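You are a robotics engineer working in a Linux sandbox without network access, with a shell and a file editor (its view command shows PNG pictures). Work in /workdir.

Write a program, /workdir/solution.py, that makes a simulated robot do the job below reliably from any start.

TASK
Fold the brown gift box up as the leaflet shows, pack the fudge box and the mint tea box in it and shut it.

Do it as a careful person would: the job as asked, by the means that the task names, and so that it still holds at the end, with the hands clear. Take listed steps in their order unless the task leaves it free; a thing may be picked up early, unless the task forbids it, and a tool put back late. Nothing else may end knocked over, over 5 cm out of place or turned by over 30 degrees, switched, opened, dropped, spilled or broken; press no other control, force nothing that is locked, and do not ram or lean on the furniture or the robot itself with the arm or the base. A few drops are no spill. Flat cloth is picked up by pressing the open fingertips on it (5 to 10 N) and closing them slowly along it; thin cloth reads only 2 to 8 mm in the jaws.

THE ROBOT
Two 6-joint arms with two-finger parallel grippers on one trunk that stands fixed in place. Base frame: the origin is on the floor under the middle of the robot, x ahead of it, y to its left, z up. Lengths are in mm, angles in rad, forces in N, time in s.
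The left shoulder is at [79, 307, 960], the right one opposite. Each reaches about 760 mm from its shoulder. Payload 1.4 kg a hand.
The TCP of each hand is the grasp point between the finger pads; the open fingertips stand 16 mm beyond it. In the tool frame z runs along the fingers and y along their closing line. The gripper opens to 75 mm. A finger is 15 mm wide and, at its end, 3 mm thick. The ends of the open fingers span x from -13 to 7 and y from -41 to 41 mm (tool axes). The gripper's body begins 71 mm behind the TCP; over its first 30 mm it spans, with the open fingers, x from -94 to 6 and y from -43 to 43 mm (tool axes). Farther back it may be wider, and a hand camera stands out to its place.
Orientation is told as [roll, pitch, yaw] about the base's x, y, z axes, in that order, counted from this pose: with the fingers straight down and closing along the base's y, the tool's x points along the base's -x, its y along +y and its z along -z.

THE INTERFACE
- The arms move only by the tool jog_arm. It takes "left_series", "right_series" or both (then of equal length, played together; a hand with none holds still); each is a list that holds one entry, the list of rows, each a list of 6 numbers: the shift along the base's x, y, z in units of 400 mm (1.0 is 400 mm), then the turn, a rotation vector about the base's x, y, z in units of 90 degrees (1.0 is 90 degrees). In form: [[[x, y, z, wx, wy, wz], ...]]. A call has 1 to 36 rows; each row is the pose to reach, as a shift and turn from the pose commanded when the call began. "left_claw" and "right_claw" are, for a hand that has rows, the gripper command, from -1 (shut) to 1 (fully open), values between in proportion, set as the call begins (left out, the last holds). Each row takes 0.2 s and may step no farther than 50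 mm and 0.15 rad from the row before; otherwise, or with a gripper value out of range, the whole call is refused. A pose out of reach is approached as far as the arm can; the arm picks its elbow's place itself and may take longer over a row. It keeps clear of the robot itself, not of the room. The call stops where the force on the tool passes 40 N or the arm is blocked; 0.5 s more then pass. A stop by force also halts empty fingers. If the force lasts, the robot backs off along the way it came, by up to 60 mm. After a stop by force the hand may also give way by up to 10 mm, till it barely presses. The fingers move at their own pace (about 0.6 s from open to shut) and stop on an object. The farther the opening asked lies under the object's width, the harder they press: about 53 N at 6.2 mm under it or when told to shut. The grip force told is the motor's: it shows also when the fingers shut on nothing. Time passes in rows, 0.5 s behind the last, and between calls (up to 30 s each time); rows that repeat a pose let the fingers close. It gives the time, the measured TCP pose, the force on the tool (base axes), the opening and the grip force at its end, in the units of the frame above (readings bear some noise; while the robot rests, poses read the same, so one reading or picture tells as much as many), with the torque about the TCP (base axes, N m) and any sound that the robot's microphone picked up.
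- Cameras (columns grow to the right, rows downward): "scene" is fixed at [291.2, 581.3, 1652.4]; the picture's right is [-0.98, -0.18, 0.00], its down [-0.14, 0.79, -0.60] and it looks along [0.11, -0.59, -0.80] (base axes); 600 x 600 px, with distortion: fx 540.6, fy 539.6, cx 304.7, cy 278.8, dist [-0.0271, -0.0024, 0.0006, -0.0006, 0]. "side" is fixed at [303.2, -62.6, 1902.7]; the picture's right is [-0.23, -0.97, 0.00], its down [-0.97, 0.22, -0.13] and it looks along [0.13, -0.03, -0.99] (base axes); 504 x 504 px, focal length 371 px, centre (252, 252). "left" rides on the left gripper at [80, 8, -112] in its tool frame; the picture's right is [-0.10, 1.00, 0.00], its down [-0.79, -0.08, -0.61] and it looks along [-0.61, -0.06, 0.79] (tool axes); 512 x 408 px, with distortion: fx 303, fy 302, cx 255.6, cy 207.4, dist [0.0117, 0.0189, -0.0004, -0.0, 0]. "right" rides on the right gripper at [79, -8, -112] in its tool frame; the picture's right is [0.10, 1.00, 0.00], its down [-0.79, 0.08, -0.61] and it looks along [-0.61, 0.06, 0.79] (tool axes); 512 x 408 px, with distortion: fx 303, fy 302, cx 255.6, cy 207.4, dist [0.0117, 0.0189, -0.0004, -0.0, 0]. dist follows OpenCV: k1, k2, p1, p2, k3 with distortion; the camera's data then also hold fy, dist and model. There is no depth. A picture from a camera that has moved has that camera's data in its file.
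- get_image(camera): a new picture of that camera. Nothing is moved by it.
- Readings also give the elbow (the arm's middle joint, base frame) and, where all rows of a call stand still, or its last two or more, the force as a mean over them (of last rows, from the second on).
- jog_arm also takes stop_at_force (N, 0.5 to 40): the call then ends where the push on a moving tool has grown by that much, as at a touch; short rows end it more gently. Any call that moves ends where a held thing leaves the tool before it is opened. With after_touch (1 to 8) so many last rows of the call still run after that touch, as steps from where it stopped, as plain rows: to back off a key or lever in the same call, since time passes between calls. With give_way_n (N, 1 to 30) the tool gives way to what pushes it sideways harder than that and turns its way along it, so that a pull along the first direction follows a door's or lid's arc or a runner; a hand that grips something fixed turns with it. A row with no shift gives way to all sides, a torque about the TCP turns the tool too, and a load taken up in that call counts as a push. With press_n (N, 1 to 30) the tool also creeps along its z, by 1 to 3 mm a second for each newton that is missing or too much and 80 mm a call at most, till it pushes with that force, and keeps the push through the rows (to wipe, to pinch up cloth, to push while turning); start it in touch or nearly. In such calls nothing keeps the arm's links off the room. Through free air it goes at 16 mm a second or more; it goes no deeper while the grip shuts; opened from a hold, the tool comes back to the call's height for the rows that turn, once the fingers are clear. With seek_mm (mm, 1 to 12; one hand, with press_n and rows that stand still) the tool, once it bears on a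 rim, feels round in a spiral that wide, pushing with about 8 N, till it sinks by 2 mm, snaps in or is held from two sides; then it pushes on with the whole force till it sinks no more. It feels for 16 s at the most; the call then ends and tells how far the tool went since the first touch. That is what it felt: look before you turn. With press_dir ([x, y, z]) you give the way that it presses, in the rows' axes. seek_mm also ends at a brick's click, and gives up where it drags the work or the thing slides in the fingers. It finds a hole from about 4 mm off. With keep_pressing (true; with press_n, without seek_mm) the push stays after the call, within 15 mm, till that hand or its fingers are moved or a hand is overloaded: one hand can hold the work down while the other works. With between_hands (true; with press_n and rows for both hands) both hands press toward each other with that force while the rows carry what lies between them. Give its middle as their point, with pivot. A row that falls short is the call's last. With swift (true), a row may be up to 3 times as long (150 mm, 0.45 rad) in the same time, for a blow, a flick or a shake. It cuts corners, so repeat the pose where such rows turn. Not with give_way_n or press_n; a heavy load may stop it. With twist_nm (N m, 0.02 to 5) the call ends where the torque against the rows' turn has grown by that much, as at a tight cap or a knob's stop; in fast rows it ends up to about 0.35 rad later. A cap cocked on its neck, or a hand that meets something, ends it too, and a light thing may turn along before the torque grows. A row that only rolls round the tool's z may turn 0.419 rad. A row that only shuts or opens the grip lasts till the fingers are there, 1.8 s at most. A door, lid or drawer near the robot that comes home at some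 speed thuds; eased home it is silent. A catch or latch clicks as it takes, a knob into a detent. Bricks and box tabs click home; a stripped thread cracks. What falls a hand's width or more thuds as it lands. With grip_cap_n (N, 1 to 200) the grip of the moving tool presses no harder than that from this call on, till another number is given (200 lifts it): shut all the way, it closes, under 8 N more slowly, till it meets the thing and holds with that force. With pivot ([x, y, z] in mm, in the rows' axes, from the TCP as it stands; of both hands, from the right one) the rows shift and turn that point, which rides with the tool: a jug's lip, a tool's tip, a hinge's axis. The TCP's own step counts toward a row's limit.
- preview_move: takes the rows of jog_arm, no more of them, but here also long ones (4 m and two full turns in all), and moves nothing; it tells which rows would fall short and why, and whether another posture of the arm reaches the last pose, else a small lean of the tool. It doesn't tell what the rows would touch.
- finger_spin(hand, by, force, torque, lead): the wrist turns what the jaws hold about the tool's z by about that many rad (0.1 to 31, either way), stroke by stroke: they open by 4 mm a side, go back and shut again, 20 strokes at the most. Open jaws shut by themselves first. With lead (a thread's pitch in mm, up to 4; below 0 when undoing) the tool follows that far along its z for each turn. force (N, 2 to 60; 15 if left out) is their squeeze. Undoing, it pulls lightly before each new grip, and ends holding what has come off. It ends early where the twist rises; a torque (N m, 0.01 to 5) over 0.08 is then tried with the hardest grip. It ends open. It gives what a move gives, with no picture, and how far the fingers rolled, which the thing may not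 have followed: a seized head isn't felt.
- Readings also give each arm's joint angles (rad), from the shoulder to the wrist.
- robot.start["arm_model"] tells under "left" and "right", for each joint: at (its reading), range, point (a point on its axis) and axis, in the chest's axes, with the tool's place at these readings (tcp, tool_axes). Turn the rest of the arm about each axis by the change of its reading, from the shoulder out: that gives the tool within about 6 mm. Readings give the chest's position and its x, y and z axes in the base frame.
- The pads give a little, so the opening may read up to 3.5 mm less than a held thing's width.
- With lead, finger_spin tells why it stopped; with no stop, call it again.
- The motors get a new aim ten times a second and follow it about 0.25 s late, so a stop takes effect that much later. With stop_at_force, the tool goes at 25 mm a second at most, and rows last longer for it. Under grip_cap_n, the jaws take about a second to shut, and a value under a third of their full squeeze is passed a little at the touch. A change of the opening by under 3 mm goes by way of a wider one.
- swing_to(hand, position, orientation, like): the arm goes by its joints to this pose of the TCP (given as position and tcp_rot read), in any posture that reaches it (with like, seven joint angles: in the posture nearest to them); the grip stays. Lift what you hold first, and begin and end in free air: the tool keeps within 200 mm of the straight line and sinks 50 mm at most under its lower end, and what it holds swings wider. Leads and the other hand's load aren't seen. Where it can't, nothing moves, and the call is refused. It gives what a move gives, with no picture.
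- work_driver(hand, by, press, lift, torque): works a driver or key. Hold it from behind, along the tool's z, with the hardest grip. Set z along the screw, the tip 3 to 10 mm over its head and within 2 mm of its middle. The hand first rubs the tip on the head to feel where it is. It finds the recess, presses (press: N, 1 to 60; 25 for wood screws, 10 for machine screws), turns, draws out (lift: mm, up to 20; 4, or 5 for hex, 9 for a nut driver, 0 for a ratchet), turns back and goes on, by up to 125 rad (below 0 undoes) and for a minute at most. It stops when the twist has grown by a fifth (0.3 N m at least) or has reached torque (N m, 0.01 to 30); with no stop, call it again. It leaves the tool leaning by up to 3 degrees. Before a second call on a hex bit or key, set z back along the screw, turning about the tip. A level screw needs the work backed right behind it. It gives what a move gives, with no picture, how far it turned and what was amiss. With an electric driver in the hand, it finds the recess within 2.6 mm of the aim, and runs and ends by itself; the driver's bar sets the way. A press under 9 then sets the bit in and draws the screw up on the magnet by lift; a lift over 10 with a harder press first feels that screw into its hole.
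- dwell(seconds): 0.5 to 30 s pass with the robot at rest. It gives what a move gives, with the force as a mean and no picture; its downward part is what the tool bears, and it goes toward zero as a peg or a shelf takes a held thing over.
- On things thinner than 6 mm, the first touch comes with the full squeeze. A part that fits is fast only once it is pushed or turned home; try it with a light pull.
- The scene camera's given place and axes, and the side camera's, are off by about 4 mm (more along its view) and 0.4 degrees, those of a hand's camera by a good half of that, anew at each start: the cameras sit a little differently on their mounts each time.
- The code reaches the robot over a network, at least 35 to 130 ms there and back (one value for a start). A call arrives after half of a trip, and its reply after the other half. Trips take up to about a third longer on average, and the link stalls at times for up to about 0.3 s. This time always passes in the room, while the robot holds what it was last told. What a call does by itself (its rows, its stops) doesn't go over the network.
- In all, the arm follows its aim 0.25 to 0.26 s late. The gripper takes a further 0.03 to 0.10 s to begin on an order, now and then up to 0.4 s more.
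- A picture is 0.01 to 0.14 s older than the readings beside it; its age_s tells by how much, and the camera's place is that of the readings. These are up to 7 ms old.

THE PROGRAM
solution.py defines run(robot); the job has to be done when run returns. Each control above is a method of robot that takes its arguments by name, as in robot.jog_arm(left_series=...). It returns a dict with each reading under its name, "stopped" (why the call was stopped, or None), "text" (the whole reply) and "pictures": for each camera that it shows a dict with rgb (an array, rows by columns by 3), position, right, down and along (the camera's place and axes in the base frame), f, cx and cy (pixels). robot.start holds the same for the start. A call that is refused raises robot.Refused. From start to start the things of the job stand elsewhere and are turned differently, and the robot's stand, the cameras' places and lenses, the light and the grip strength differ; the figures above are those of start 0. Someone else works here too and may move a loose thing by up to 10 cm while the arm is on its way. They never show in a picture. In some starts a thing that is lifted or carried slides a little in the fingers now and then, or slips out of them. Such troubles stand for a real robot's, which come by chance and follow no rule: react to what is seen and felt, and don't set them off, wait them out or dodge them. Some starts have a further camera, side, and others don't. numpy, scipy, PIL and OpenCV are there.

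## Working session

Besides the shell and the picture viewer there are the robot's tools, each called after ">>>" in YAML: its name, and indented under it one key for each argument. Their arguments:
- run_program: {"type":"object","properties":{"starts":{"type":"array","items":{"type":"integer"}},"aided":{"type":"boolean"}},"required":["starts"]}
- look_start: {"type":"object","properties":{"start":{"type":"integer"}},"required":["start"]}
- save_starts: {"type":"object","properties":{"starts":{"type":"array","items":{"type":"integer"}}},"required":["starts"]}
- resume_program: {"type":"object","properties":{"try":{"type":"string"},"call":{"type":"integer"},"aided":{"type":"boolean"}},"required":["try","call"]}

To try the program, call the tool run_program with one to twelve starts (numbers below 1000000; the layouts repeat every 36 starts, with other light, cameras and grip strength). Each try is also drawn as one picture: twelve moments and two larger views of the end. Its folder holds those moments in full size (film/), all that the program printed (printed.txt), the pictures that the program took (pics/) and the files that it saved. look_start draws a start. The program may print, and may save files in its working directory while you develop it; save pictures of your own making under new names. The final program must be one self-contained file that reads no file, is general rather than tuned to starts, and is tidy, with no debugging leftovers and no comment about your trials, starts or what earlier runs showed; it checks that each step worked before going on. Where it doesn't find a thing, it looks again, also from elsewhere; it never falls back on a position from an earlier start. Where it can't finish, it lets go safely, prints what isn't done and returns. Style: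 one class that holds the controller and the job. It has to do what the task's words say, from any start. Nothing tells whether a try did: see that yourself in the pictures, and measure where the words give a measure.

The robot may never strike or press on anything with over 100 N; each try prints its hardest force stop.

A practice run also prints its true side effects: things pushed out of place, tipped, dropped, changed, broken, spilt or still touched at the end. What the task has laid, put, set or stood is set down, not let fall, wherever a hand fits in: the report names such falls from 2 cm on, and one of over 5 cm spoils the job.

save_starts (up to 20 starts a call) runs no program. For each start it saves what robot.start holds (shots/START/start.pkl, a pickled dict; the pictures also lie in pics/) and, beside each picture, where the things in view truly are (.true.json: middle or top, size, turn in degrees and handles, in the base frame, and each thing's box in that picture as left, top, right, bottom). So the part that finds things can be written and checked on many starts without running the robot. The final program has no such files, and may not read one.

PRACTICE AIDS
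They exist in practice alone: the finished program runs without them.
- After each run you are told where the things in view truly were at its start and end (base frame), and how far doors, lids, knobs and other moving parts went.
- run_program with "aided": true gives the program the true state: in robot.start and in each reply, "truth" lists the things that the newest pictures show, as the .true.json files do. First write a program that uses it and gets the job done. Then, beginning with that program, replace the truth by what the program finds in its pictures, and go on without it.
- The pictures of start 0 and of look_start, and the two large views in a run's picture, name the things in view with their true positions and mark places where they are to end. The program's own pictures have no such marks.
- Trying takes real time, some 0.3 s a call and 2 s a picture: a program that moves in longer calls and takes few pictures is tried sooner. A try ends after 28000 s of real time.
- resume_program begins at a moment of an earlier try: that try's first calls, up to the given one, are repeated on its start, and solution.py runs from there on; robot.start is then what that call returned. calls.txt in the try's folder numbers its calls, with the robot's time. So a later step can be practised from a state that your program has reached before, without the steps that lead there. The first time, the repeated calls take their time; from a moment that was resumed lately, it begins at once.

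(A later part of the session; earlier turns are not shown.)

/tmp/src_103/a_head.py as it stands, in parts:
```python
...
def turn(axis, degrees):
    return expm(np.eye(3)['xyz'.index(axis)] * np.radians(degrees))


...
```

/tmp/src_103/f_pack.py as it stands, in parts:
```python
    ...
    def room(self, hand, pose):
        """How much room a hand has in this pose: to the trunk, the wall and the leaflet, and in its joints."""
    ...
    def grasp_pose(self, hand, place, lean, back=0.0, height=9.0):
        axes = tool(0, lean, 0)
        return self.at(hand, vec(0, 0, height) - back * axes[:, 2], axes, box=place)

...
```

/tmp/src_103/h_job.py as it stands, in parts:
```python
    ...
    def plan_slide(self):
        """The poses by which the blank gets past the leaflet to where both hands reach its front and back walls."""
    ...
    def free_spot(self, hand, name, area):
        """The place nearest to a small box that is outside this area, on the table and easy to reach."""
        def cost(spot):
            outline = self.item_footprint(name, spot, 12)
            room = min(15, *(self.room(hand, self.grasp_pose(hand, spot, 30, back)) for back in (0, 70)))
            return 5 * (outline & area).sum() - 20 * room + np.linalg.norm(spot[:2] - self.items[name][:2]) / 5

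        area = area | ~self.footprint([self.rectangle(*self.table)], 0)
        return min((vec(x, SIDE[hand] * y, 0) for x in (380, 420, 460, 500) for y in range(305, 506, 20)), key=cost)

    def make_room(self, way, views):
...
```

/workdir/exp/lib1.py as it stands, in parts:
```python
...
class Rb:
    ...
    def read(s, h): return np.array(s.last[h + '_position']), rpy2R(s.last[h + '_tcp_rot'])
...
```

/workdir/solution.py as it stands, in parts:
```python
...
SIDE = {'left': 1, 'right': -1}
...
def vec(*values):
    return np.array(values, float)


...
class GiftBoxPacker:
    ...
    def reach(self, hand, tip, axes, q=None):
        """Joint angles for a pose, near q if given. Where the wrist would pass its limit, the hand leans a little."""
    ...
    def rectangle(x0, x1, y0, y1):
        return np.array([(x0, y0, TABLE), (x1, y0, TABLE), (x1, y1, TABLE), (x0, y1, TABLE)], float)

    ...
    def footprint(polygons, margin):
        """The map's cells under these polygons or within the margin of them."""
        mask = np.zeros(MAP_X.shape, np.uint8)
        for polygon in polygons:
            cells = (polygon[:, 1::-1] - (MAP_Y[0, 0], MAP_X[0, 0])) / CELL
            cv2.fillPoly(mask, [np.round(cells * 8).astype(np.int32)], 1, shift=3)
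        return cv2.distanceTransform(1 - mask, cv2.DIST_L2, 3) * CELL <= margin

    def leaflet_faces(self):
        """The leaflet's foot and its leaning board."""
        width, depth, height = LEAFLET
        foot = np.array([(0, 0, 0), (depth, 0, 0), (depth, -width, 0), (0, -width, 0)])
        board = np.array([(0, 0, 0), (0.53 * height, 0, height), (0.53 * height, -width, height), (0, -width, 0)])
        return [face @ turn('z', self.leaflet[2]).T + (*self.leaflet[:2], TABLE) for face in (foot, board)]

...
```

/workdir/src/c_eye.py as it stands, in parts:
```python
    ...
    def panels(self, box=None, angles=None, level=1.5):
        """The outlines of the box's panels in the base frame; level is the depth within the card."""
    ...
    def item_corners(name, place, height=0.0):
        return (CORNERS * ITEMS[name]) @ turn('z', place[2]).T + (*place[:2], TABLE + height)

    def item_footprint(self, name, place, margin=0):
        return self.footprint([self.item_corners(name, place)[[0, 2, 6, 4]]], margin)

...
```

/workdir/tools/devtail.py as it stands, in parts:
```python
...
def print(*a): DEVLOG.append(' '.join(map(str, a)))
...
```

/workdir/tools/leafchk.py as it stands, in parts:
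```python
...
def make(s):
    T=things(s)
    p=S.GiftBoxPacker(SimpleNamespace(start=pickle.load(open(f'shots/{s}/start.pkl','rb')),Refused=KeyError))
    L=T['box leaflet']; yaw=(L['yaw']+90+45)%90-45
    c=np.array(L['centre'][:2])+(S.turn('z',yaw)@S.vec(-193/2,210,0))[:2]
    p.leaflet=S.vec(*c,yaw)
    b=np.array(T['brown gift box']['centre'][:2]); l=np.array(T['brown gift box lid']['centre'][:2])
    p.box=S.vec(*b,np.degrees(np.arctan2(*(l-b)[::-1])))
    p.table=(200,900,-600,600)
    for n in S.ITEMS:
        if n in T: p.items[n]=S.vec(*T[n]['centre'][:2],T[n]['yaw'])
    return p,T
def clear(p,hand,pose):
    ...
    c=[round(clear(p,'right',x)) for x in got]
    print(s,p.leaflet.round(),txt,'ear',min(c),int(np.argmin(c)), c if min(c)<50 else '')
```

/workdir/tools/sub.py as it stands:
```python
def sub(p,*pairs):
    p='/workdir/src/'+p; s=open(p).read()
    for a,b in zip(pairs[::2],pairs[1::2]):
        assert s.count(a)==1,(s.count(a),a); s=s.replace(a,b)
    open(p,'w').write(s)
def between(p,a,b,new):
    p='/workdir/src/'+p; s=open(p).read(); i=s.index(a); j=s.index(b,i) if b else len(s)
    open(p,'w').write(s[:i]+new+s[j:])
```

```bash
cd /workdir && python3 - <<'E'
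s=open('tools/leafchk.py').read()
i=s.index("    L=T['box leaflet']"); j=s.index("    return p,T")
s=s[:i]+"    p.box,p.table,p.leaflet,p.items=pickle.load(open('tools/lay.pkl','rb'))[s]\n"+s[j:]
s=s.replace("print(s,p.leaflet.round(),","print(s,p.leaflet.round(),int(p.table[2]),")
open('tools/leafchk.py','w').write(s)
E
python3 tools/leafchk.py
```

```text
0 [ 711. -214.  -17.] -690       [ 460. -465.] gap 111 area 0 ear 306 1 
1 [ 558. -200.   -4.] -645       [ 380. -505.] gap 107 area 0 ear 179 1 
2 [ 597. -150.   -0.] -595 store [ 380. -425.] gap 164 area 0 ear 210 2 
3 [577. -10.  -0.] -520 store [ 460. -425.] gap 63 area 0 ear 192 2 
4 [ 672. -115.   -0.] -545 store [ 500. -425.] gap 119 area 0 ear 276 2 
5 [ 738. -205.   -4.] -645 store [ 500. -425.] gap 172 area 0 ear 336 2 
6 [680. -95. -12.] -590 store [ 500. -425.] gap 50 area 0 ear 261 1 
7 [680. -78. -10.] -550 store [ 460. -425.] gap 106 area 0 ear 266 1 
8 [663. -85.  -4.] -550 store [ 460. -425.] gap 130 area 0 ear 264 2 
9 [ 638. -191.   -5.] -575 store [ 420. -425.] gap 145 area 0 ear 248 2 
10 [ 560. -121.    4.] -545 store [ 380. -425.] gap 149 area 0 ear 181 2 
11 [665. -88. -10.] -550 store [ 460. -425.] gap 92 area 0 ear 254 1 
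12 [ 579. -206.   -6.] -690 store [ 380. -425.] gap 120 area 0 ear 198 1 
13 [ 641. -175.    2.] -595 store [ 420. -425.] gap 180 area 0 ear 249 2 
14 [ 549. -141.   -6.] -595       [ 380. -425.] gap 83 area 0 ear 165 1 
15 [578. -41.  -5.] -495 store [ 500. -405.] gap -6 area 0 ear 184 2 
16 [ 573. -216.   -5.] -595       [ 380. -425.] gap 122 area 0 ear 194 1 
17 [ 615. -228.  -10.] -695       [ 380. -465.] gap 138 area 0 ear 231 1 
18 [ 643. -260.   -4.] -700       [ 380. -505.] gap 196 area 0 ear 261 1 
19 [ 647. -220.   -2.] -695       [ 500. -465.] gap 88 area 0 ear 259 1 
20 [ 565. -180.  -12.] -645       [ 380. -465.] gap 65 area 0 ear 179 1 
21 [ 579. -211.   -6.] -645 store [ 380. -425.] gap 121 area 0 ear 198 1 
22 [642. -45.  -2.] -475       [ 500. -405.] gap 79 area 0 ear 247 2 
23 [ 712. -105.   -0.] -545       [ 500. -425.] gap 159 area 0 ear 311 2 
24 [627. -35.  -0.] -495 store [ 500. -405.] gap 73 area 0 ear 236 2 
25 [ 722. -185.   -0.] -655       [ 500. -425.] gap 169 area 0 ear 321 2 
26 [ 641. -165.    1.] -590       [ 500. -425.] gap 95 area 0 ear 250 2 
27 [ 529. -277.    8.] -695       [ 380. -465.] gap 122 area 0 ear 170 1 
28 [810. -18. -10.] -495       [ 500. -405.] gap 188 area 0 ear 370 1 
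29 [ 646. -171.  -14.] -645       [ 380. -425.] gap 141 area 0 ear 244 1 
30 [ 633. -225.   -4.] -645 store [ 380. -425.] gap 189 area 0 ear 247 1 
31 [647. -50.  -0.] -540 store [ 380. -425.] gap 213 area 0 ear 254 2 
32 [615. -70. -12.] -545 store [ 380. -425.] gap 98 area 0 ear 201 1 
33 [622. -65.  -0.] -545 store [ 460. -425.] gap 108 area 0 ear 232 2 
34 [ 625. -243.  -10.] -695       [ 420. -465.] gap 111 area 0 ear 242 1 
35 [ 712. -190.   -0.] -605       [ 500. -425.] gap 160 area 0 ear 312 2 
```

```bash
cd /workdir && python3 - <<'E'
import cv2,numpy as np,os
d='/workdir/runs/104_start72028/'
n=['pics/082_scene','pics/096_scene','pics/308_scene','pics/335_scene','pics/083_side','pics/097_side','pics/309_side','pics/336_side']
a=[cv2.resize(cv2.imread(d+x+'.png'),(450,420)) if os.path.exists(d+x+'.png') else np.zeros((420,450,3),np.uint8) for x in n]
for x,t in zip(a,n): cv2.putText(x,t,(5,20),0,0.6,(0,255,255),2)
cv2.imwrite('/workdir/v/m.png',np.vstack([np.hstack(a[:4]),np.hstack(a[4:])]))
E
```

```text
(no output)
```

View /workdir/v/m.png

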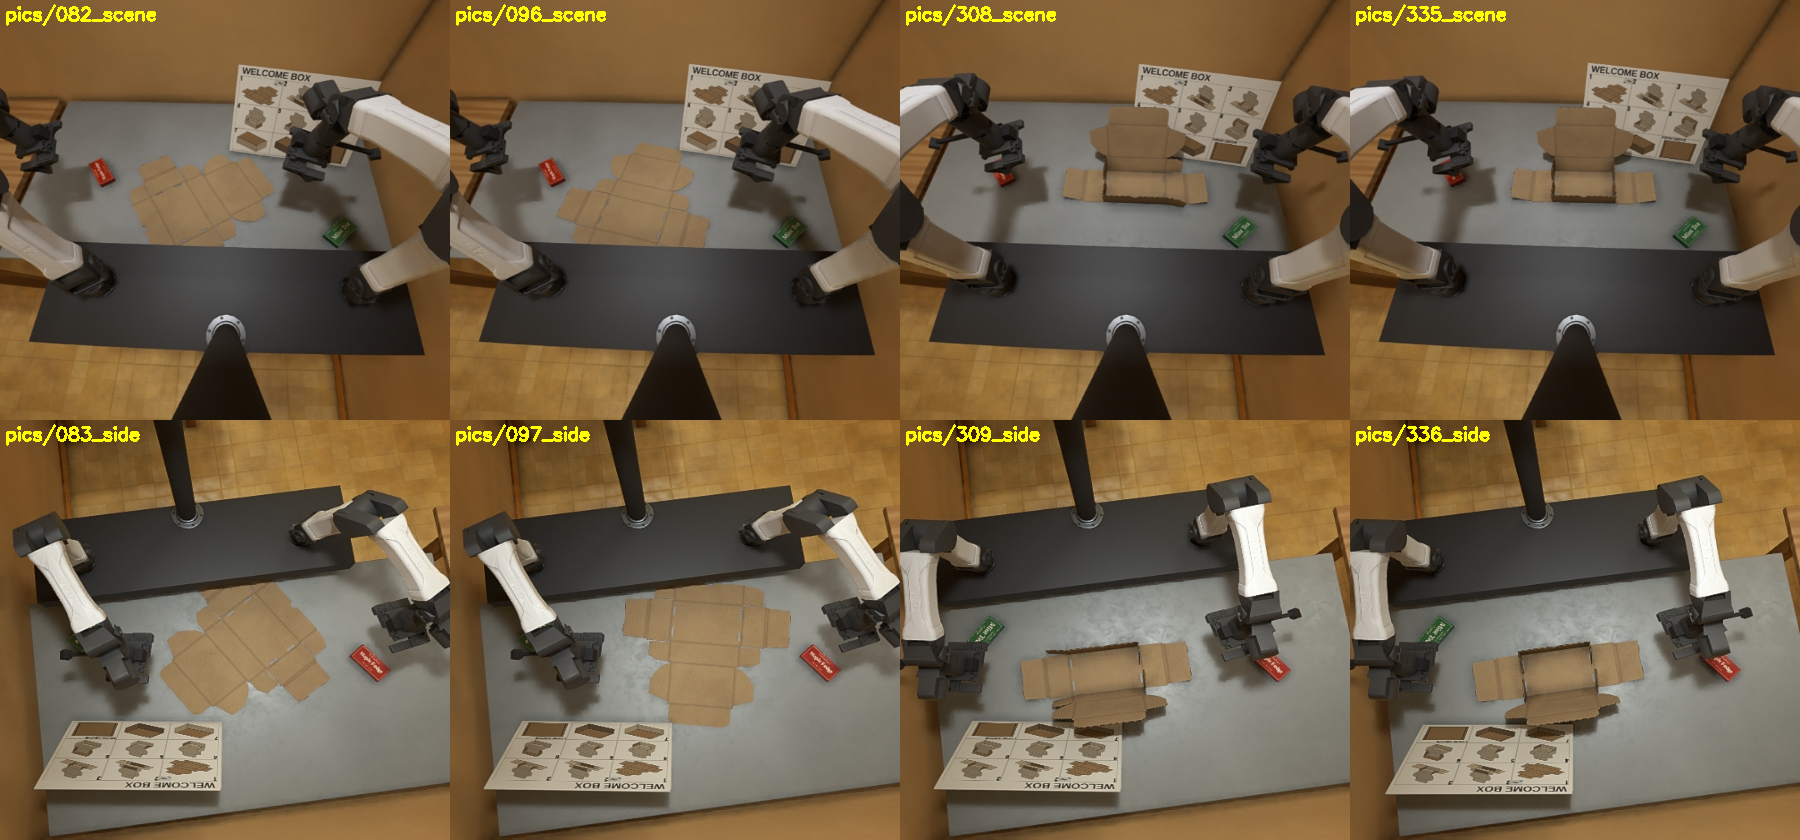

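```bash
cd /workdir && python3 tools/leafchk.py > /tmp/before.txt; cd tools && python3 - <<'E'
from sub import *
sub('h_job.py',
'''outside this area, on the table and easy to reach."""''','''outside this area, on the bare table and easy to reach."""''',
'''        area = area | ~self.footprint([self.rectangle(*self.table)], 0)
        return min((vec(x, SIDE[hand] * y, 0) for x in (380, 420, 460, 500) for y in range(305, 506, 20)), key=cost)
''','''        area = area | ~self.footprint([self.rectangle(*self.table)], 0) | self.footprint(self.leaflet_faces()[:1], 15)
        return min((vec(x, SIDE[hand] * y, 0) for x in (380, 420, 460, 500) for y in range(305, 506, 20)), key=cost)
''')
E
cd .. && python3 tools/final.py && diff /tmp/final_103.py solution.py; python3 tools/leafchk.py > /tmp/after.txt; diff /tmp/before.txt /tmp/after.txt; awk 'length>120' solution.py | wc -l
```

```text
1812 lines, longest 120 , over 125: 0
1609c1609
<         """The place nearest to a small box that is outside this area, on the table and easy to reach."""
---
>         """The place nearest to a small box that is outside this area, on the bare table and easy to reach."""
1615c1615
<         area = area | ~self.footprint([self.rectangle(*self.table)], 0)
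---
>         area = area | ~self.footprint([self.rectangle(*self.table)], 0) | self.footprint(self.leaflet_faces()[:1], 15)
16c16
< 15 [578. -41.  -5.] -495 store [ 500. -405.] gap -6 area 0 ear 184 2 
---
> 15 [578. -41.  -5.] -495 store [ 460. -425.] gap 32 area 0 ear 184 2 
0
```

```bash
cd /workdir && cat > /tmp/c.py <<'E'
import sys; sys.path.insert(0,'tools')
from leafchk import *
p,T=make(15)
way=p.plan_slide()
poses=[q for a,b in zip([p.box]+way,way) for q in np.linspace(a,b,5)]
area=p.footprint([p.rectangle(*low) for low in S.LOW_WAYS]+[x for q in poses for x in p.panels(q)],12)
leaf=p.footprint(p.leaflet_faces()[:1],15)
n='mint tea box'
for x in (420,460,470,480,490,500):
    for y in (-345,-365,-385,-405,-415,-425):
        sp=S.vec(x,y,0); o=p.item_footprint(n,sp,12)
        d=((p.item_corners(n,sp)-(*p.leaflet[:2],0))@S.turn('z',p.leaflet[2]))
        print(x,y,'room',round(min(p.room('right',p.grasp_pose('right',sp,30,b)) for b in (0,70))),'area',(o&area).sum(),'bare',(p.item_footprint(n,sp)&area).sum(),'leaf',(o&leaf).sum(),'gap',round(-d[:,0].max()))
E
python3 /tmp/c.py
```

```text
420 -345 room 60 area 305 bare 197 leaf 0 gap 79
420 -365 room 62 area 214 bare 159 leaf 0 gap 77
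420 -385 room 53 area 142 bare 95 leaf 0 gap 75
420 -405 room 29 area 70 bare 31 leaf 0 gap 74
420 -415 room 17 area 34 bare 0 leaf 0 gap 73
420 -425 room 5 area 0 bare 0 leaf 0 gap 72
460 -345 room 76 area 183 bare 104 leaf 0 gap 39
460 -365 room 74 area 118 bare 79 leaf 0 gap 37
460 -385 room 56 area 78 bare 47 leaf 0 gap 36
460 -405 room 32 area 38 bare 15 leaf 0 gap 34
460 -415 room 20 area 18 bare 0 leaf 0 gap 33
460 -425 room 8 area 0 bare 0 leaf 0 gap 32
470 -345 room 67 area 151 bare 80 leaf 0 gap 29
470 -365 room 66 area 94 bare 59 leaf 3 gap 27
470 -385 room 56 area 62 bare 35 leaf 7 gap 26
470 -405 room 32 area 30 bare 11 leaf 13 gap 24
470 -415 room 21 area 14 bare 0 leaf 17 gap 23
470 -425 room 9 area 0 bare 0 leaf 20 gap 22
480 -345 room 58 area 119 bare 56 leaf 25 gap 19
480 -365 room 57 area 70 bare 39 leaf 33 gap 17
480 -385 room 55 area 46 bare 23 leaf 38 gap 16
480 -405 room 33 area 22 bare 7 leaf 44 gap 14
480 -415 room 21 area 10 bare 0 leaf 48 gap 13
480 -425 room 9 area 0 bare 0 leaf 52 gap 12
490 -345 room 50 area 87 bare 32 leaf 57 gap 9
490 -365 room 48 area 46 bare 19 leaf 65 gap 8
490 -385 room 47 area 30 bare 11 leaf 70 gap 6
490 -405 room 34 area 14 bare 3 leaf 76 gap 4
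490 -415 room 22 area 6 bare 0 leaf 80 gap 3
490 -425 room 10 area 0 bare 0 leaf 84 gap 2
500 -345 room 41 area 55 bare 8 leaf 89 gap -1
500 -365 room 39 area 22 bare 0 leaf 97 gap -2
500 -385 room 38 area 14 bare 0 leaf 102 gap -4
500 -405 room 34 area 6 bare 0 leaf 108 gap -6
500 -415 room 22 area 2 bare 0 leaf 112 gap -7
500 -425 room 11 area 0 bare 0 leaf 116 gap -8
```

>>> run_program:
  starts: [87,195,231,172,208,147,168,144,145,146,150,166]

```text
start 87: the program ran to its end; ended at 867 s after 561 calls; force stops 0; side effects: none; picture: runs/105_start87/film.png
truly, at the start (base frame, mm): brown gift box middle [342.0, 152.0, 741.0], turned -98.0 degrees; fudge box middle [334.0, 500.0, 750.0], turned -122.0 degrees; brown gift box inside top [346.0, 151.0, 743.0], turned -98.0 degrees; mint tea box middle [452.0, -168.0, 750.0], turned 114.0 degrees; brown gift box right wall top middle [317.0, -18.0, 741.0], turned to 0.0 degrees (shut 90.0, open 0.0); brown gift box left inner wall middle [372.0, 357.0, 741.0], turned to 0.0 degrees (shut 90.0, open 0.0); brown gift box right inner wall middle [312.0, -53.0, 741.0], turned to 0.0 degrees (shut 90.0, open 0.0); brown gift box right outer wall middle [322.0, 17.0, 741.0], turned to 0.0 degrees (shut 90.0, open 0.0); brown gift box right front ear middle [229.0, 39.0, 741.0], turned to -0.0 degrees (shut 90.0, open 0.0); brown gift box left wall top middle [367.0, 322.0, 741.0], turned to 0.0 degrees (shut 90.0, open 0.0); brown gift box left outer wall middle [362.0, 287.0, 741.0], turned to 0.0 degrees (shut 90.0, open 0.0); brown gift box left front ear middle [267.0, 293.0, 741.0], turned to -0.0 degrees (shut 90.0, open 0.0); brown gift box right back ear middle [417.0, 11.0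, 741.0], turned to 0.0 degrees (shut 90.0, open 0.0); brown gift box left back ear middle [455.0, 265.0, 741.0], turned to 0.0 degrees (shut 90.0, open 0.0); brown gift box front wall middle [247.0, 166.0, 741.0], turned to 0.0 degrees (shut 90.0, open 0.0); brown gift box back wall middle [438.0, 138.0, 741.0], turned to -0.0 degrees (shut 90.0, open 0.0)
truly, at the end (base frame, mm): brown gift box middle [405.0, 9.0, 741.0], turned -91.0 degrees; brown gift box right wall top middle [404.0, -91.0, 807.0], turned to 78.6 degrees (shut 90.0, open 0.0); brown gift box left wall top middle [406.0, 109.0, 807.0], turned to 79.0 degrees (shut 90.0, open 0.0); brown gift box right outer wall middle [404.0, -94.0, 774.0], turned to 89.7 degrees (shut 90.0, open 0.0); brown gift box left outer wall middle [406.0, 113.0, 774.0], turned to 89.7 degrees (shut 90.0, open 0.0); box leaflet middle [645.0, -244.0, 873.0], turned -98.0 degrees; brown gift box right inner wall middle [404.0, -87.0, 776.0], turned to 100.7 degrees (shut 90.0, open 0.0); brown gift box left inner wall middle [406.0, 105.0, 776.0], turned to 100.3 degrees (shut 90.0, open 0.0); brown gift box lid middle [405.0, 9.0, 804.0], turned to 90.9 degrees (shut 90.0, open 0.0); brown gift box front wall middle [339.0, 10.0, 774.0], turned to 87.6 degrees (shut 90.0, open 0.0); brown gift box tuck flap middle [343.0, 10.0, 773.0], turned to 88.6 degrees (shut 90.0, open 0.0); brown gift box back wall middle [468.0, 8.0, 774.0], turned to 91.2 degrees (shut 90.0, open 0.0)
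truly, parts that move: brown gift box right wall top turns from 90 (shut) to 0 (open) degrees: 0 at the start, -1.3 to 80.5 on the way, 78.6 at the end; brown gift box left inner wall turns from 90 (shut) to 0 (open) degrees: 0 at the start, 0 to 134.8 on the way, 100.3 at the end; brown gift box right inner wall turns from 90 (shut) to 0 (open) degrees: 0 at the start, 0 to 133.1 on the way, 100.7 at the end; brown gift box right outer wall turns from 90 (shut) to 0 (open) degrees: 0 at the start, -0.1 to 90.6 on the way, 89.7 at the end; brown gift box right front ear turns from 90 (shut) to 0 (open) degrees: -0 at the start, -23.4 to 161.4 on the way, 89.6 at the end; brown gift box left wall top turns from 90 (shut) to 0 (open) degrees: 0 at the start, -1.1 to 80.5 on the way, 79 at the end; brown gift box left outer wall turns from 90 (shut) to 0 (open) degrees: 0 at the start, -0.1 to 90.5 on the way, 89.7 at the end; brown gift box left front ear turns from 90 (shut) to 0 (open) degrees: -0 at the start, -23.4 to 162.8 on the way, 89.6 at the end
The gift box is packed and shut.

start 195: the program ran to its end; ended at 859 s after 593 calls; force stops 0; side effects: none; picture: runs/105_start195/film.png
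truly, at the start (base frame, mm): brown gift box middle [342.0, 152.0, 741.0], turned -98.0 degrees; fudge box middle [334.0, 501.0, 750.0], turned -122.0 degrees; brown gift box inside top [346.0, 152.0, 743.0], turned -98.0 degrees; mint tea box middle [452.0, -168.0, 750.0], turned 114.0 degrees; brown gift box right wall top middle [317.0, -18.0, 741.0], turned to 0.0 degrees (shut 90.0, open 0.0); brown gift box right inner wall middle [312.0, -53.0, 741.0], turned to 0.0 degrees (shut 90.0, open 0.0); brown gift box right outer wall middle [322.0, 18.0, 741.0], turned to 0.0 degrees (shut 90.0, open 0.0); brown gift box right front ear middle [229.0, 39.0, 741.0], turned to -0.0 degrees (shut 90.0, open 0.0); brown gift box right back ear middle [417.0, 11.0, 741.0], turned to 0.0 degrees (shut 90.0, open 0.0); brown gift box left front ear middle [266.0, 293.0, 741.0], turned to -0.0 degrees (shut 90.0, open 0.0); brown gift box left wall top middle [367.0, 322.0, 741.0], turned to 0.0 degrees (shut 90.0, open 0.0); brown gift box left outer wall middle [362.0, 287.0, 741.0], turned to 0.0 degrees (shut 90.0, open 0.0); brown gift box left inner wall middle [372.0, 357.0, 741.0], turned to 0.0 degrees (shut 90.0, open 0.0); brown gift box front wall middle [247.0, 166.0, 741.0], turned to 0.0 degrees (shut 90.0, open 0.0); brown gift box back wall middle [438.0, 138.0, 741.0], turned to -0.0 degrees (shut 90.0, open 0.0); brown gift box left back ear middle [455.0, 266.0, 741.0], turned to 0.0 degrees (shut 90.0, open 0.0)
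truly, at the end (base frame, mm): brown gift box middle [412.0, 6.0, 741.0], turned -93.0 degrees; brown gift box right wall top middle [406.0, -94.0, 806.0], turned to 92.6 degrees (shut 90.0, open 0.0); brown gift box left wall top middle [418.0, 106.0, 807.0], turned to 78.8 degrees (shut 90.0, open 0.0); brown gift box right outer wall middle [406.0, -97.0, 774.0], turned to 89.6 degrees (shut 90.0, open 0.0); brown gift box right inner wall middle [406.0, -90.0, 774.0], turned to 86.8 degrees (shut 90.0, open 0.0); brown gift box right lid wing middle [406.0, -83.0, 780.0], turned to 97.3 degrees (shut 90.0, open 0.0); box leaflet middle [645.0, -244.0, 873.0], turned -98.0 degrees; brown gift box left outer wall middle [418.0, 110.0, 774.0], turned to 89.7 degrees (shut 90.0, open 0.0); brown gift box left inner wall middle [417.0, 102.0, 776.0], turned to 100.5 degrees (shut 90.0, open 0.0); brown gift box lid middle [412.0, 6.0, 804.0], turned to 90.9 degrees (shut 90.0, open 0.0); brown gift box tuck flap middle [350.0, 10.0, 773.0], turned to 88.6 degrees (shut 90.0, open 0.0); brown gift box front wall middle [346.0, 10.0, 774.0], turned to 87.1 degrees (shut 90.0, open 0.0); brown gift box back wall middle [475.0, 2.0, 774.0], turned to 91.2 degrees (shut 90.0, open 0.0)
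truly, parts that move: brown gift box right wall top turns from 90 (shut) to 0 (open) degrees: 0 at the start, -0.2 to 94.9 on the way, 92.6 at the end; brown gift box right inner wall turns from 90 (shut) to 0 (open) degrees: 0 at the start, 0 to 131.1 on the way, 86.8 at the end; brown gift box right outer wall turns from 90 (shut) to 0 (open) degrees: 0 at the start, -0.2 to 90.7 on the way, 89.6 at the end; brown gift box right front ear turns from 90 (shut) to 0 (open) degrees: -0 at the start, -25.9 to 156.6 on the way, 89.6 at the end; brown gift box right back ear turns from 90 (shut) to 0 (open) degrees: 0 at the start, -20.4 to 147.4 on the way, 89.5 at the end; brown gift box left front ear turns from 90 (shut) to 0 (open) degrees: -0 at the start, -25.9 to 162.1 on the way, 89.6 at the end; brown gift box left wall top turns from 90 (shut) to 0 (open) degrees: 0 at the start, -0.4 to 80.4 on the way, 78.8 at the end; brown gift box left outer wall turns from 90 (shut) to 0 (open) degrees: 0 at the start, -0.2 to 90.5 on the way, 89.7 at the end
Trouble in the step "fold up the front wall": the arms stopped: out of reach.
The gift box is packed and shut.

start 231: the program ran to its end; ended at 898 s after 624 calls; force stops 0; side effects: none; picture: runs/105_start231/film.png
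truly, at the start (base frame, mm): brown gift box middle [342.0, 152.0, 741.0], turned -98.0 degrees; fudge box middle [334.0, 500.0, 750.0], turned -122.0 degrees; brown gift box inside top [346.0, 151.0, 743.0], turned -98.0 degrees; mint tea box middle [452.0, -168.0, 750.0], turned 114.0 degrees; brown gift box left front ear middle [267.0, 293.0, 741.0], turned to -0.0 degrees (shut 90.0, open 0.0); brown gift box left outer wall middle [362.0, 287.0, 741.0], turned to 0.0 degrees (shut 90.0, open 0.0); brown gift box left wall top middle [367.0, 322.0, 741.0], turned to 0.0 degrees (shut 90.0, open 0.0); brown gift box left inner wall middle [372.0, 357.0, 741.0], turned to 0.0 degrees (shut 90.0, open 0.0); brown gift box front wall middle [247.0, 166.0, 741.0], turned to 0.0 degrees (shut 90.0, open 0.0); brown gift box left back ear middle [455.0, 265.0, 741.0], turned to 0.0 degrees (shut 90.0, open 0.0); brown gift box back wall middle [438.0, 138.0, 741.0], turned to -0.0 degrees (shut 90.0, open 0.0); brown gift box right front ear middle [229.0, 39.0, 741.0], turned to -0.0 degrees (shut 90.0, open 0.0); brown gift box right outer wall middle [322.0, 17.0, 741.0], turned to 0.0 degrees (shut 90.0, open 0.0); brown gift box left lid wing middle [549.0, 239.0, 741.0], turned to 0.0 degrees (shut 90.0, open 0.0); box leaflet middle [645.0, -244.0, 873.0], turned -98.0 degrees; brown gift box lid middle [531.0, 124.0, 741.0], turned to -0.0 degrees (shut 90.0, open 0.0)
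truly, at the end (base frame, mm): brown gift box middle [393.0, -5.0, 741.0], turned -91.0 degrees; brown gift box right wall top middle [392.0, -105.0, 807.0], turned to 79.4 degrees (shut 90.0, open 0.0); brown gift box left wall top middle [395.0, 95.0, 807.0], turned to 78.9 degrees (shut 90.0, open 0.0); brown gift box right outer wall middle [392.0, -108.0, 774.0], turned to 89.7 degrees (shut 90.0, open 0.0); brown gift box right front ear middle [354.0, -104.0, 775.0], turned to 89.6 degrees (shut 90.0, open 0.0); brown gift box left outer wall middle [395.0, 99.0, 774.0], turned to 89.7 degrees (shut 90.0, open 0.0); brown gift box left front ear middle [357.0, 96.0, 775.0], turned to 89.6 degrees (shut 90.0, open 0.0); brown gift box right inner wall middle [392.0, -101.0, 776.0], turned to 99.9 degrees (shut 90.0, open 0.0); brown gift box right lid wing middle [392.0, -95.0, 780.0], turned to 94.0 degrees (shut 90.0, open 0.0); brown gift box left inner wall middle [395.0, 92.0, 776.0], turned to 100.3 degrees (shut 90.0, open 0.0); box leaflet middle [654.0, -243.0, 873.0], turned -96.0 degrees; brown gift box lid middle [393.0, -5.0, 804.0], turned to 90.9 degrees (shut 90.0, open 0.0); brown gift box tuck flap middle [332.0, -4.0, 773.0], turned to 88.6 degrees (shut 90.0, open 0.0); brown gift box front wall middle [327.0, -4.0, 774.0], turned to 86.2 degrees (shut 90.0, open 0.0); brown gift box back wall middle [457.0, -6.0, 774.0], turned to 91.2 degrees (shut 90.0, open 0.0)
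truly, parts that move: brown gift box left front ear turns from 90 (shut) to 0 (open) degrees: -0 at the start, -23.7 to 165.9 on the way, 89.6 at the end; brown gift box left outer wall turns from 90 (shut) to 0 (open) degrees: 0 at the start, -0.1 to 90.5 on the way, 89.7 at the end; brown gift box left wall top turns from 90 (shut) to 0 (open) degrees: 0 at the start, -1.2 to 80.3 on the way, 78.9 at the end; brown gift box left inner wall turns from 90 (shut) to 0 (open) degrees: 0 at the start, 0 to 131.3 on the way, 100.3 at the end; brown gift box front wall turns from 90 (shut) to 0 (open) degrees: 0 at the start, 0 to 145 on the way, 86.2 at the end; brown gift box left back ear turns from 90 (shut) to 0 (open) degrees: 0 at the start, -17 to 139.1 on the way, 89.6 at the end; brown gift box back wall turns from 90 (shut) to 0 (open) degrees: -0 at the start, -0.1 to 145.1 on the way, 91.2 at the end; brown gift box right front ear turns from 90 (shut) to 0 (open) degrees: -0 at the start, -23.7 to 158.8 on the way, 89.6 at the end
The gift box is packed and shut.

start 172: the program ran to its end; ended at 998 s after 652 calls; force stops 0; side effects: none; picture: runs/105_start172/film.png
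truly, at the start (base frame, mm): brown gift box middle [356.0, 68.0, 741.0], turned -175.0 degrees; fudge box middle [451.0, 451.0, 750.0], turned 36.0 degrees; brown gift box inside top [356.0, 64.0, 743.0], turned -175.0 degrees; mint tea box middle [250.0, -340.0, 750.0], turned -45.0 degrees; brown gift box front wall middle [347.0, 164.0, 741.0], turned to 0.0 degrees (shut 90.0, open 0.0); brown gift box right lid wing middle [258.0, -134.0, 741.0], turned to 0.0 degrees (shut 90.0, open 0.0); brown gift box right back ear middle [237.0, -39.0, 741.0], turned to 0.0 degrees (shut 90.0, open 0.0); brown gift box left front ear middle [475.0, 175.0, 741.0], turned to -0.0 degrees (shut 90.0, open 0.0); brown gift box right front ear middle [219.0, 151.0, 741.0], turned to -0.0 degrees (shut 90.0, open 0.0); brown gift box lid middle [374.0, -122.0, 741.0], turned to 0.0 degrees (shut 90.0, open 0.0); brown gift box back wall middle [365.0, -28.0, 741.0], turned to -0.0 degrees (shut 90.0, open 0.0); brown gift box left outer wall middle [491.0, 81.0, 741.0], turned to 0.0 degrees (shut 90.0, open 0.0); brown gift box right outer wall middle [221.0, 55.0, 741.0], turned to -0.0 degrees (shut 90.0, open 0.0); brown gift box tuck flap middle [383.0, -213.0, 741.0], turned to -0.0 degrees (shut 90.0, open 0.0); brown gift box right wall top middle [185.0, 52.0, 741.0], turned to 0.0 degrees (shut 90.0, open 0.0); brown gift box left wall top middle [527.0, 84.0, 741.0], turned to 0.0 degrees (shut 90.0, open 0.0)
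truly, at the end (base frame, mm): brown gift box middle [412.0, -12.0, 741.0], turned -89.0 degrees; brown gift box left wall top middle [410.0, 88.0, 807.0], turned to 79.6 degrees (shut 90.0, open 0.0); brown gift box right wall top middle [413.0, -112.0, 807.0], turned to 78.5 degrees (shut 90.0, open 0.0); brown gift box left outer wall middle [410.0, 92.0, 774.0], turned to 89.7 degrees (shut 90.0, open 0.0); brown gift box right front ear middle [376.0, -113.0, 775.0], turned to 89.6 degrees (shut 90.0, open 0.0); brown gift box right outer wall middle [414.0, -115.0, 774.0], turned to 89.7 degrees (shut 90.0, open 0.0); brown gift box left front ear middle [372.0, 88.0, 775.0], turned to 89.6 degrees (shut 90.0, open 0.0); brown gift box left inner wall middle [410.0, 85.0, 776.0], turned to 99.7 degrees (shut 90.0, open 0.0); brown gift box right inner wall middle [413.0, -108.0, 776.0], turned to 100.8 degrees (shut 90.0, open 0.0); brown gift box right lid wing middle [413.0, -102.0, 780.0], turned to 94.4 degrees (shut 90.0, open 0.0); box leaflet middle [646.0, -209.0, 873.0], turned -99.0 degrees; brown gift box lid middle [412.0, -12.0, 804.0], turned to 90.9 degrees (shut 90.0, open 0.0); brown gift box front wall middle [345.0, -13.0, 774.0], turned to 86.1 degrees (shut 90.0, open 0.0); brown gift box tuck flap middle [350.0, -13.0, 773.0], turned to 88.6 degrees (shut 90.0, open 0.0); brown gift box back wall middle [475.0, -11.0, 774.0], turned to 91.2 degrees (shut 90.0, open 0.0)
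truly, parts that move: brown gift box front wall turns from 90 (shut) to 0 (open) degrees: 0 at the start, -0.3 to 144.2 on the way, 86.1 at the end; brown gift box right lid wing turns from 90 (shut) to 0 (open) degrees: 0 at the start, -6 to 161.3 on the way, 94.4 at the end; brown gift box right back ear turns from 90 (shut) to 0 (open) degrees: 0 at the start, -18.6 to 153 on the way, 89.5 at the end; brown gift box left front ear turns from 90 (shut) to 0 (open) degrees: -0 at the start, -21.5 to 152.8 on the way, 89.6 at the end; brown gift box right front ear turns from 90 (shut) to 0 (open) degrees: -0 at the start, -21.5 to 162.7 on the way, 89.6 at the end; brown gift box lid turns from 90 (shut) to 0 (open) degrees: 0 at the start, -2.5 to 91 on the way, 90.9 at the end; brown gift box back wall turns from 90 (shut) to 0 (open) degrees: -0 at the start, -0.1 to 144.2 on the way, 91.2 at the end; brown gift box left outer wall turns from 90 (shut) to 0 (open) degrees: 0 at the start, -0.1 to 90.4 on the way, 89.7 at the end
Trouble in the step "lock the right side": the side wall does not roll over.
Trouble in the step "pack the mint tea box": the mint tea box is not in the hand.
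The gift box is packed and shut.

start 208: the program ran to its end; ended at 932 s after 646 calls; force stops 0; side effects: none; picture: runs/105_start208/film.png
truly, at the start (base frame, mm): brown gift box middle [356.0, 68.0, 741.0], turned -175.0 degrees; fudge box middle [451.0, 451.0, 750.0], turned 36.0 degrees; brown gift box inside top [356.0, 64.0, 743.0], turned -175.0 degrees; mint tea box middle [250.0, -340.0, 750.0], turned -45.0 degrees; brown gift box tuck flap middle [383.0, -213.0, 741.0], turned to -0.0 degrees (shut 90.0, open 0.0); brown gift box right lid wing middle [258.0, -134.0, 741.0], turned to 0.0 degrees (shut 90.0, open 0.0); brown gift box lid middle [374.0, -122.0, 741.0], turned to 0.0 degrees (shut 90.0, open 0.0); box leaflet middle [633.0, -211.0, 873.0], turned -98.0 degrees; brown gift box left lid wing middle [490.0, -112.0, 741.0], turned to 0.0 degrees (shut 90.0, open 0.0); brown gift box right back ear middle [237.0, -39.0, 741.0], turned to 0.0 degrees (shut 90.0, open 0.0); brown gift box right front ear middle [219.0, 151.0, 741.0], turned to -0.0 degrees (shut 90.0, open 0.0); brown gift box back wall middle [365.0, -28.0, 741.0], turned to -0.0 degrees (shut 90.0, open 0.0); brown gift box front wall middle [347.0, 164.0, 741.0], turned to 0.0 degrees (shut 90.0, open 0.0)
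truly, at the end (base frame, mm): brown gift box middle [401.0, -11.0, 741.0], turned -91.0 degrees; brown gift box right wall top middle [400.0, -111.0, 807.0], turned to 78.5 degrees (shut 90.0, open 0.0); brown gift box left wall top middle [403.0, 89.0, 807.0], turned to 78.9 degrees (shut 90.0, open 0.0); brown gift box right outer wall middle [399.0, -114.0, 774.0], turned to 89.7 degrees (shut 90.0, open 0.0); brown gift box right inner wall middle [400.0, -107.0, 776.0], turned to 100.7 degrees (shut 90.0, open 0.0); brown gift box left outer wall middle [403.0, 93.0, 774.0], turned to 89.7 degrees (shut 90.0, open 0.0); brown gift box left inner wall middle [403.0, 86.0, 776.0], turned to 100.3 degrees (shut 90.0, open 0.0); box leaflet middle [634.0, -210.0, 873.0], turned -98.0 degrees; brown gift box lid middle [402.0, -11.0, 804.0], turned to 90.9 degrees (shut 90.0, open 0.0); brown gift box front wall middle [336.0, -9.0, 774.0], turned to 87.6 degrees (shut 90.0, open 0.0); brown gift box tuck flap middle [340.0, -10.0, 773.0], turned to 88.6 degrees (shut 90.0, open 0.0); brown gift box back wall middle [465.0, -12.0, 774.0], turned to 91.2 degrees (shut 90.0, open 0.0)
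truly, parts that move: brown gift box tuck flap turns from 90 (shut) to 0 (open) degrees: -0 at the start, -2.2 to 115.1 on the way, 88.6 at the end; brown gift box right lid wing turns from 90 (shut) to 0 (open) degrees: 0 at the start, -3.1 to 159.2 on the way, 93 at the end; brown gift box lid turns from 90 (shut) to 0 (open) degrees: 0 at the start, -1.8 to 91 on the way, 90.9 at the end; brown gift box left lid wing turns from 90 (shut) to 0 (open) degrees: 0 at the start, -16.1 to 170.2 on the way, 99.6 at the end; brown gift box right back ear turns from 90 (shut) to 0 (open) degrees: 0 at the start, -19.3 to 152.2 on the way, 89.5 at the end; brown gift box right front ear turns from 90 (shut) to 0 (open) degrees: -0 at the start, -19.6 to 159.7 on the way, 89.6 at the end; brown gift box back wall turns from 90 (shut) to 0 (open) degrees: -0 at the start, -0.1 to 144.5 on the way, 91.2 at the end; brown gift box front wall turns from 90 (shut) to 0 (open) degrees: 0 at the start, -0.2 to 143.5 on the way, 87.6 at the end
Trouble in the step "fold up the front wall": the front wall does not give way.
The gift box is packed and shut.

start 147: the program ran to its end; ended at 894 s after 569 calls; force stops 0; side effects: none; picture: runs/105_start147/film.png
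truly, at the start (base frame, mm): brown gift box middle [298.0, 146.0, 741.0], turned -105.0 degrees; fudge box middle [479.0, 410.0, 750.0], turned -79.0 degrees; brown gift box inside top [302.0, 145.0, 743.0], turned -105.0 degrees; mint tea box middle [450.0, -286.0, 750.0], turned 29.0 degrees; brown gift box left inner wall middle [352.0, 346.0, 741.0], turned to 0.0 degrees (shut 90.0, open 0.0); brown gift box left wall top middle [343.0, 312.0, 741.0], turned to 0.0 degrees (shut 90.0, open 0.0); brown gift box left front ear middle [240.0, 295.0, 741.0], turned to -0.0 degrees (shut 90.0, open 0.0); brown gift box left outer wall middle [333.0, 277.0, 741.0], turned to 0.0 degrees (shut 90.0, open 0.0); brown gift box right inner wall middle [244.0, -54.0, 741.0], turned to 0.0 degrees (shut 90.0, open 0.0); box leaflet middle [673.0, -223.0, 873.0], turned -90.0 degrees; brown gift box left back ear middle [424.0, 245.0, 741.0], turned to 0.0 degrees (shut 90.0, open 0.0); brown gift box right wall top middle [253.0, -20.0, 741.0], turned to 0.0 degrees (shut 90.0, open 0.0); brown gift box right back ear middle [356.0, -3.0, 741.0], turned to 0.0 degrees (shut 90.0, open 0.0)
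truly, at the end (base frame, mm): brown gift box middle [400.0, 5.0, 741.0], turned -93.0 degrees; brown gift box right wall top middle [394.0, -95.0, 807.0], turned to 78.5 degrees (shut 90.0, open 0.0); brown gift box left wall top middle [405.0, 105.0, 807.0], turned to 78.9 degrees (shut 90.0, open 0.0); brown gift box right outer wall middle [394.0, -99.0, 774.0], turned to 89.7 degrees (shut 90.0, open 0.0); brown gift box left outer wall middle [406.0, 108.0, 774.0], turned to 89.7 degrees (shut 90.0, open 0.0); brown gift box right inner wall middle [394.0, -92.0, 776.0], turned to 100.8 degrees (shut 90.0, open 0.0); brown gift box left inner wall middle [405.0, 101.0, 776.0], turned to 100.4 degrees (shut 90.0, open 0.0); brown gift box left lid wing middle [405.0, 94.0, 780.0], turned to 95.3 degrees (shut 90.0, open 0.0); box leaflet middle [673.0, -223.0, 873.0], turned -90.0 degrees; brown gift box lid middle [400.0, 5.0, 804.0], turned to 90.9 degrees (shut 90.0, open 0.0); brown gift box front wall middle [335.0, 8.0, 774.0], turned to 88.5 degrees (shut 90.0, open 0.0); brown gift box back wall middle [463.0, 1.0, 774.0], turned to 91.2 degrees (shut 90.0, open 0.0)
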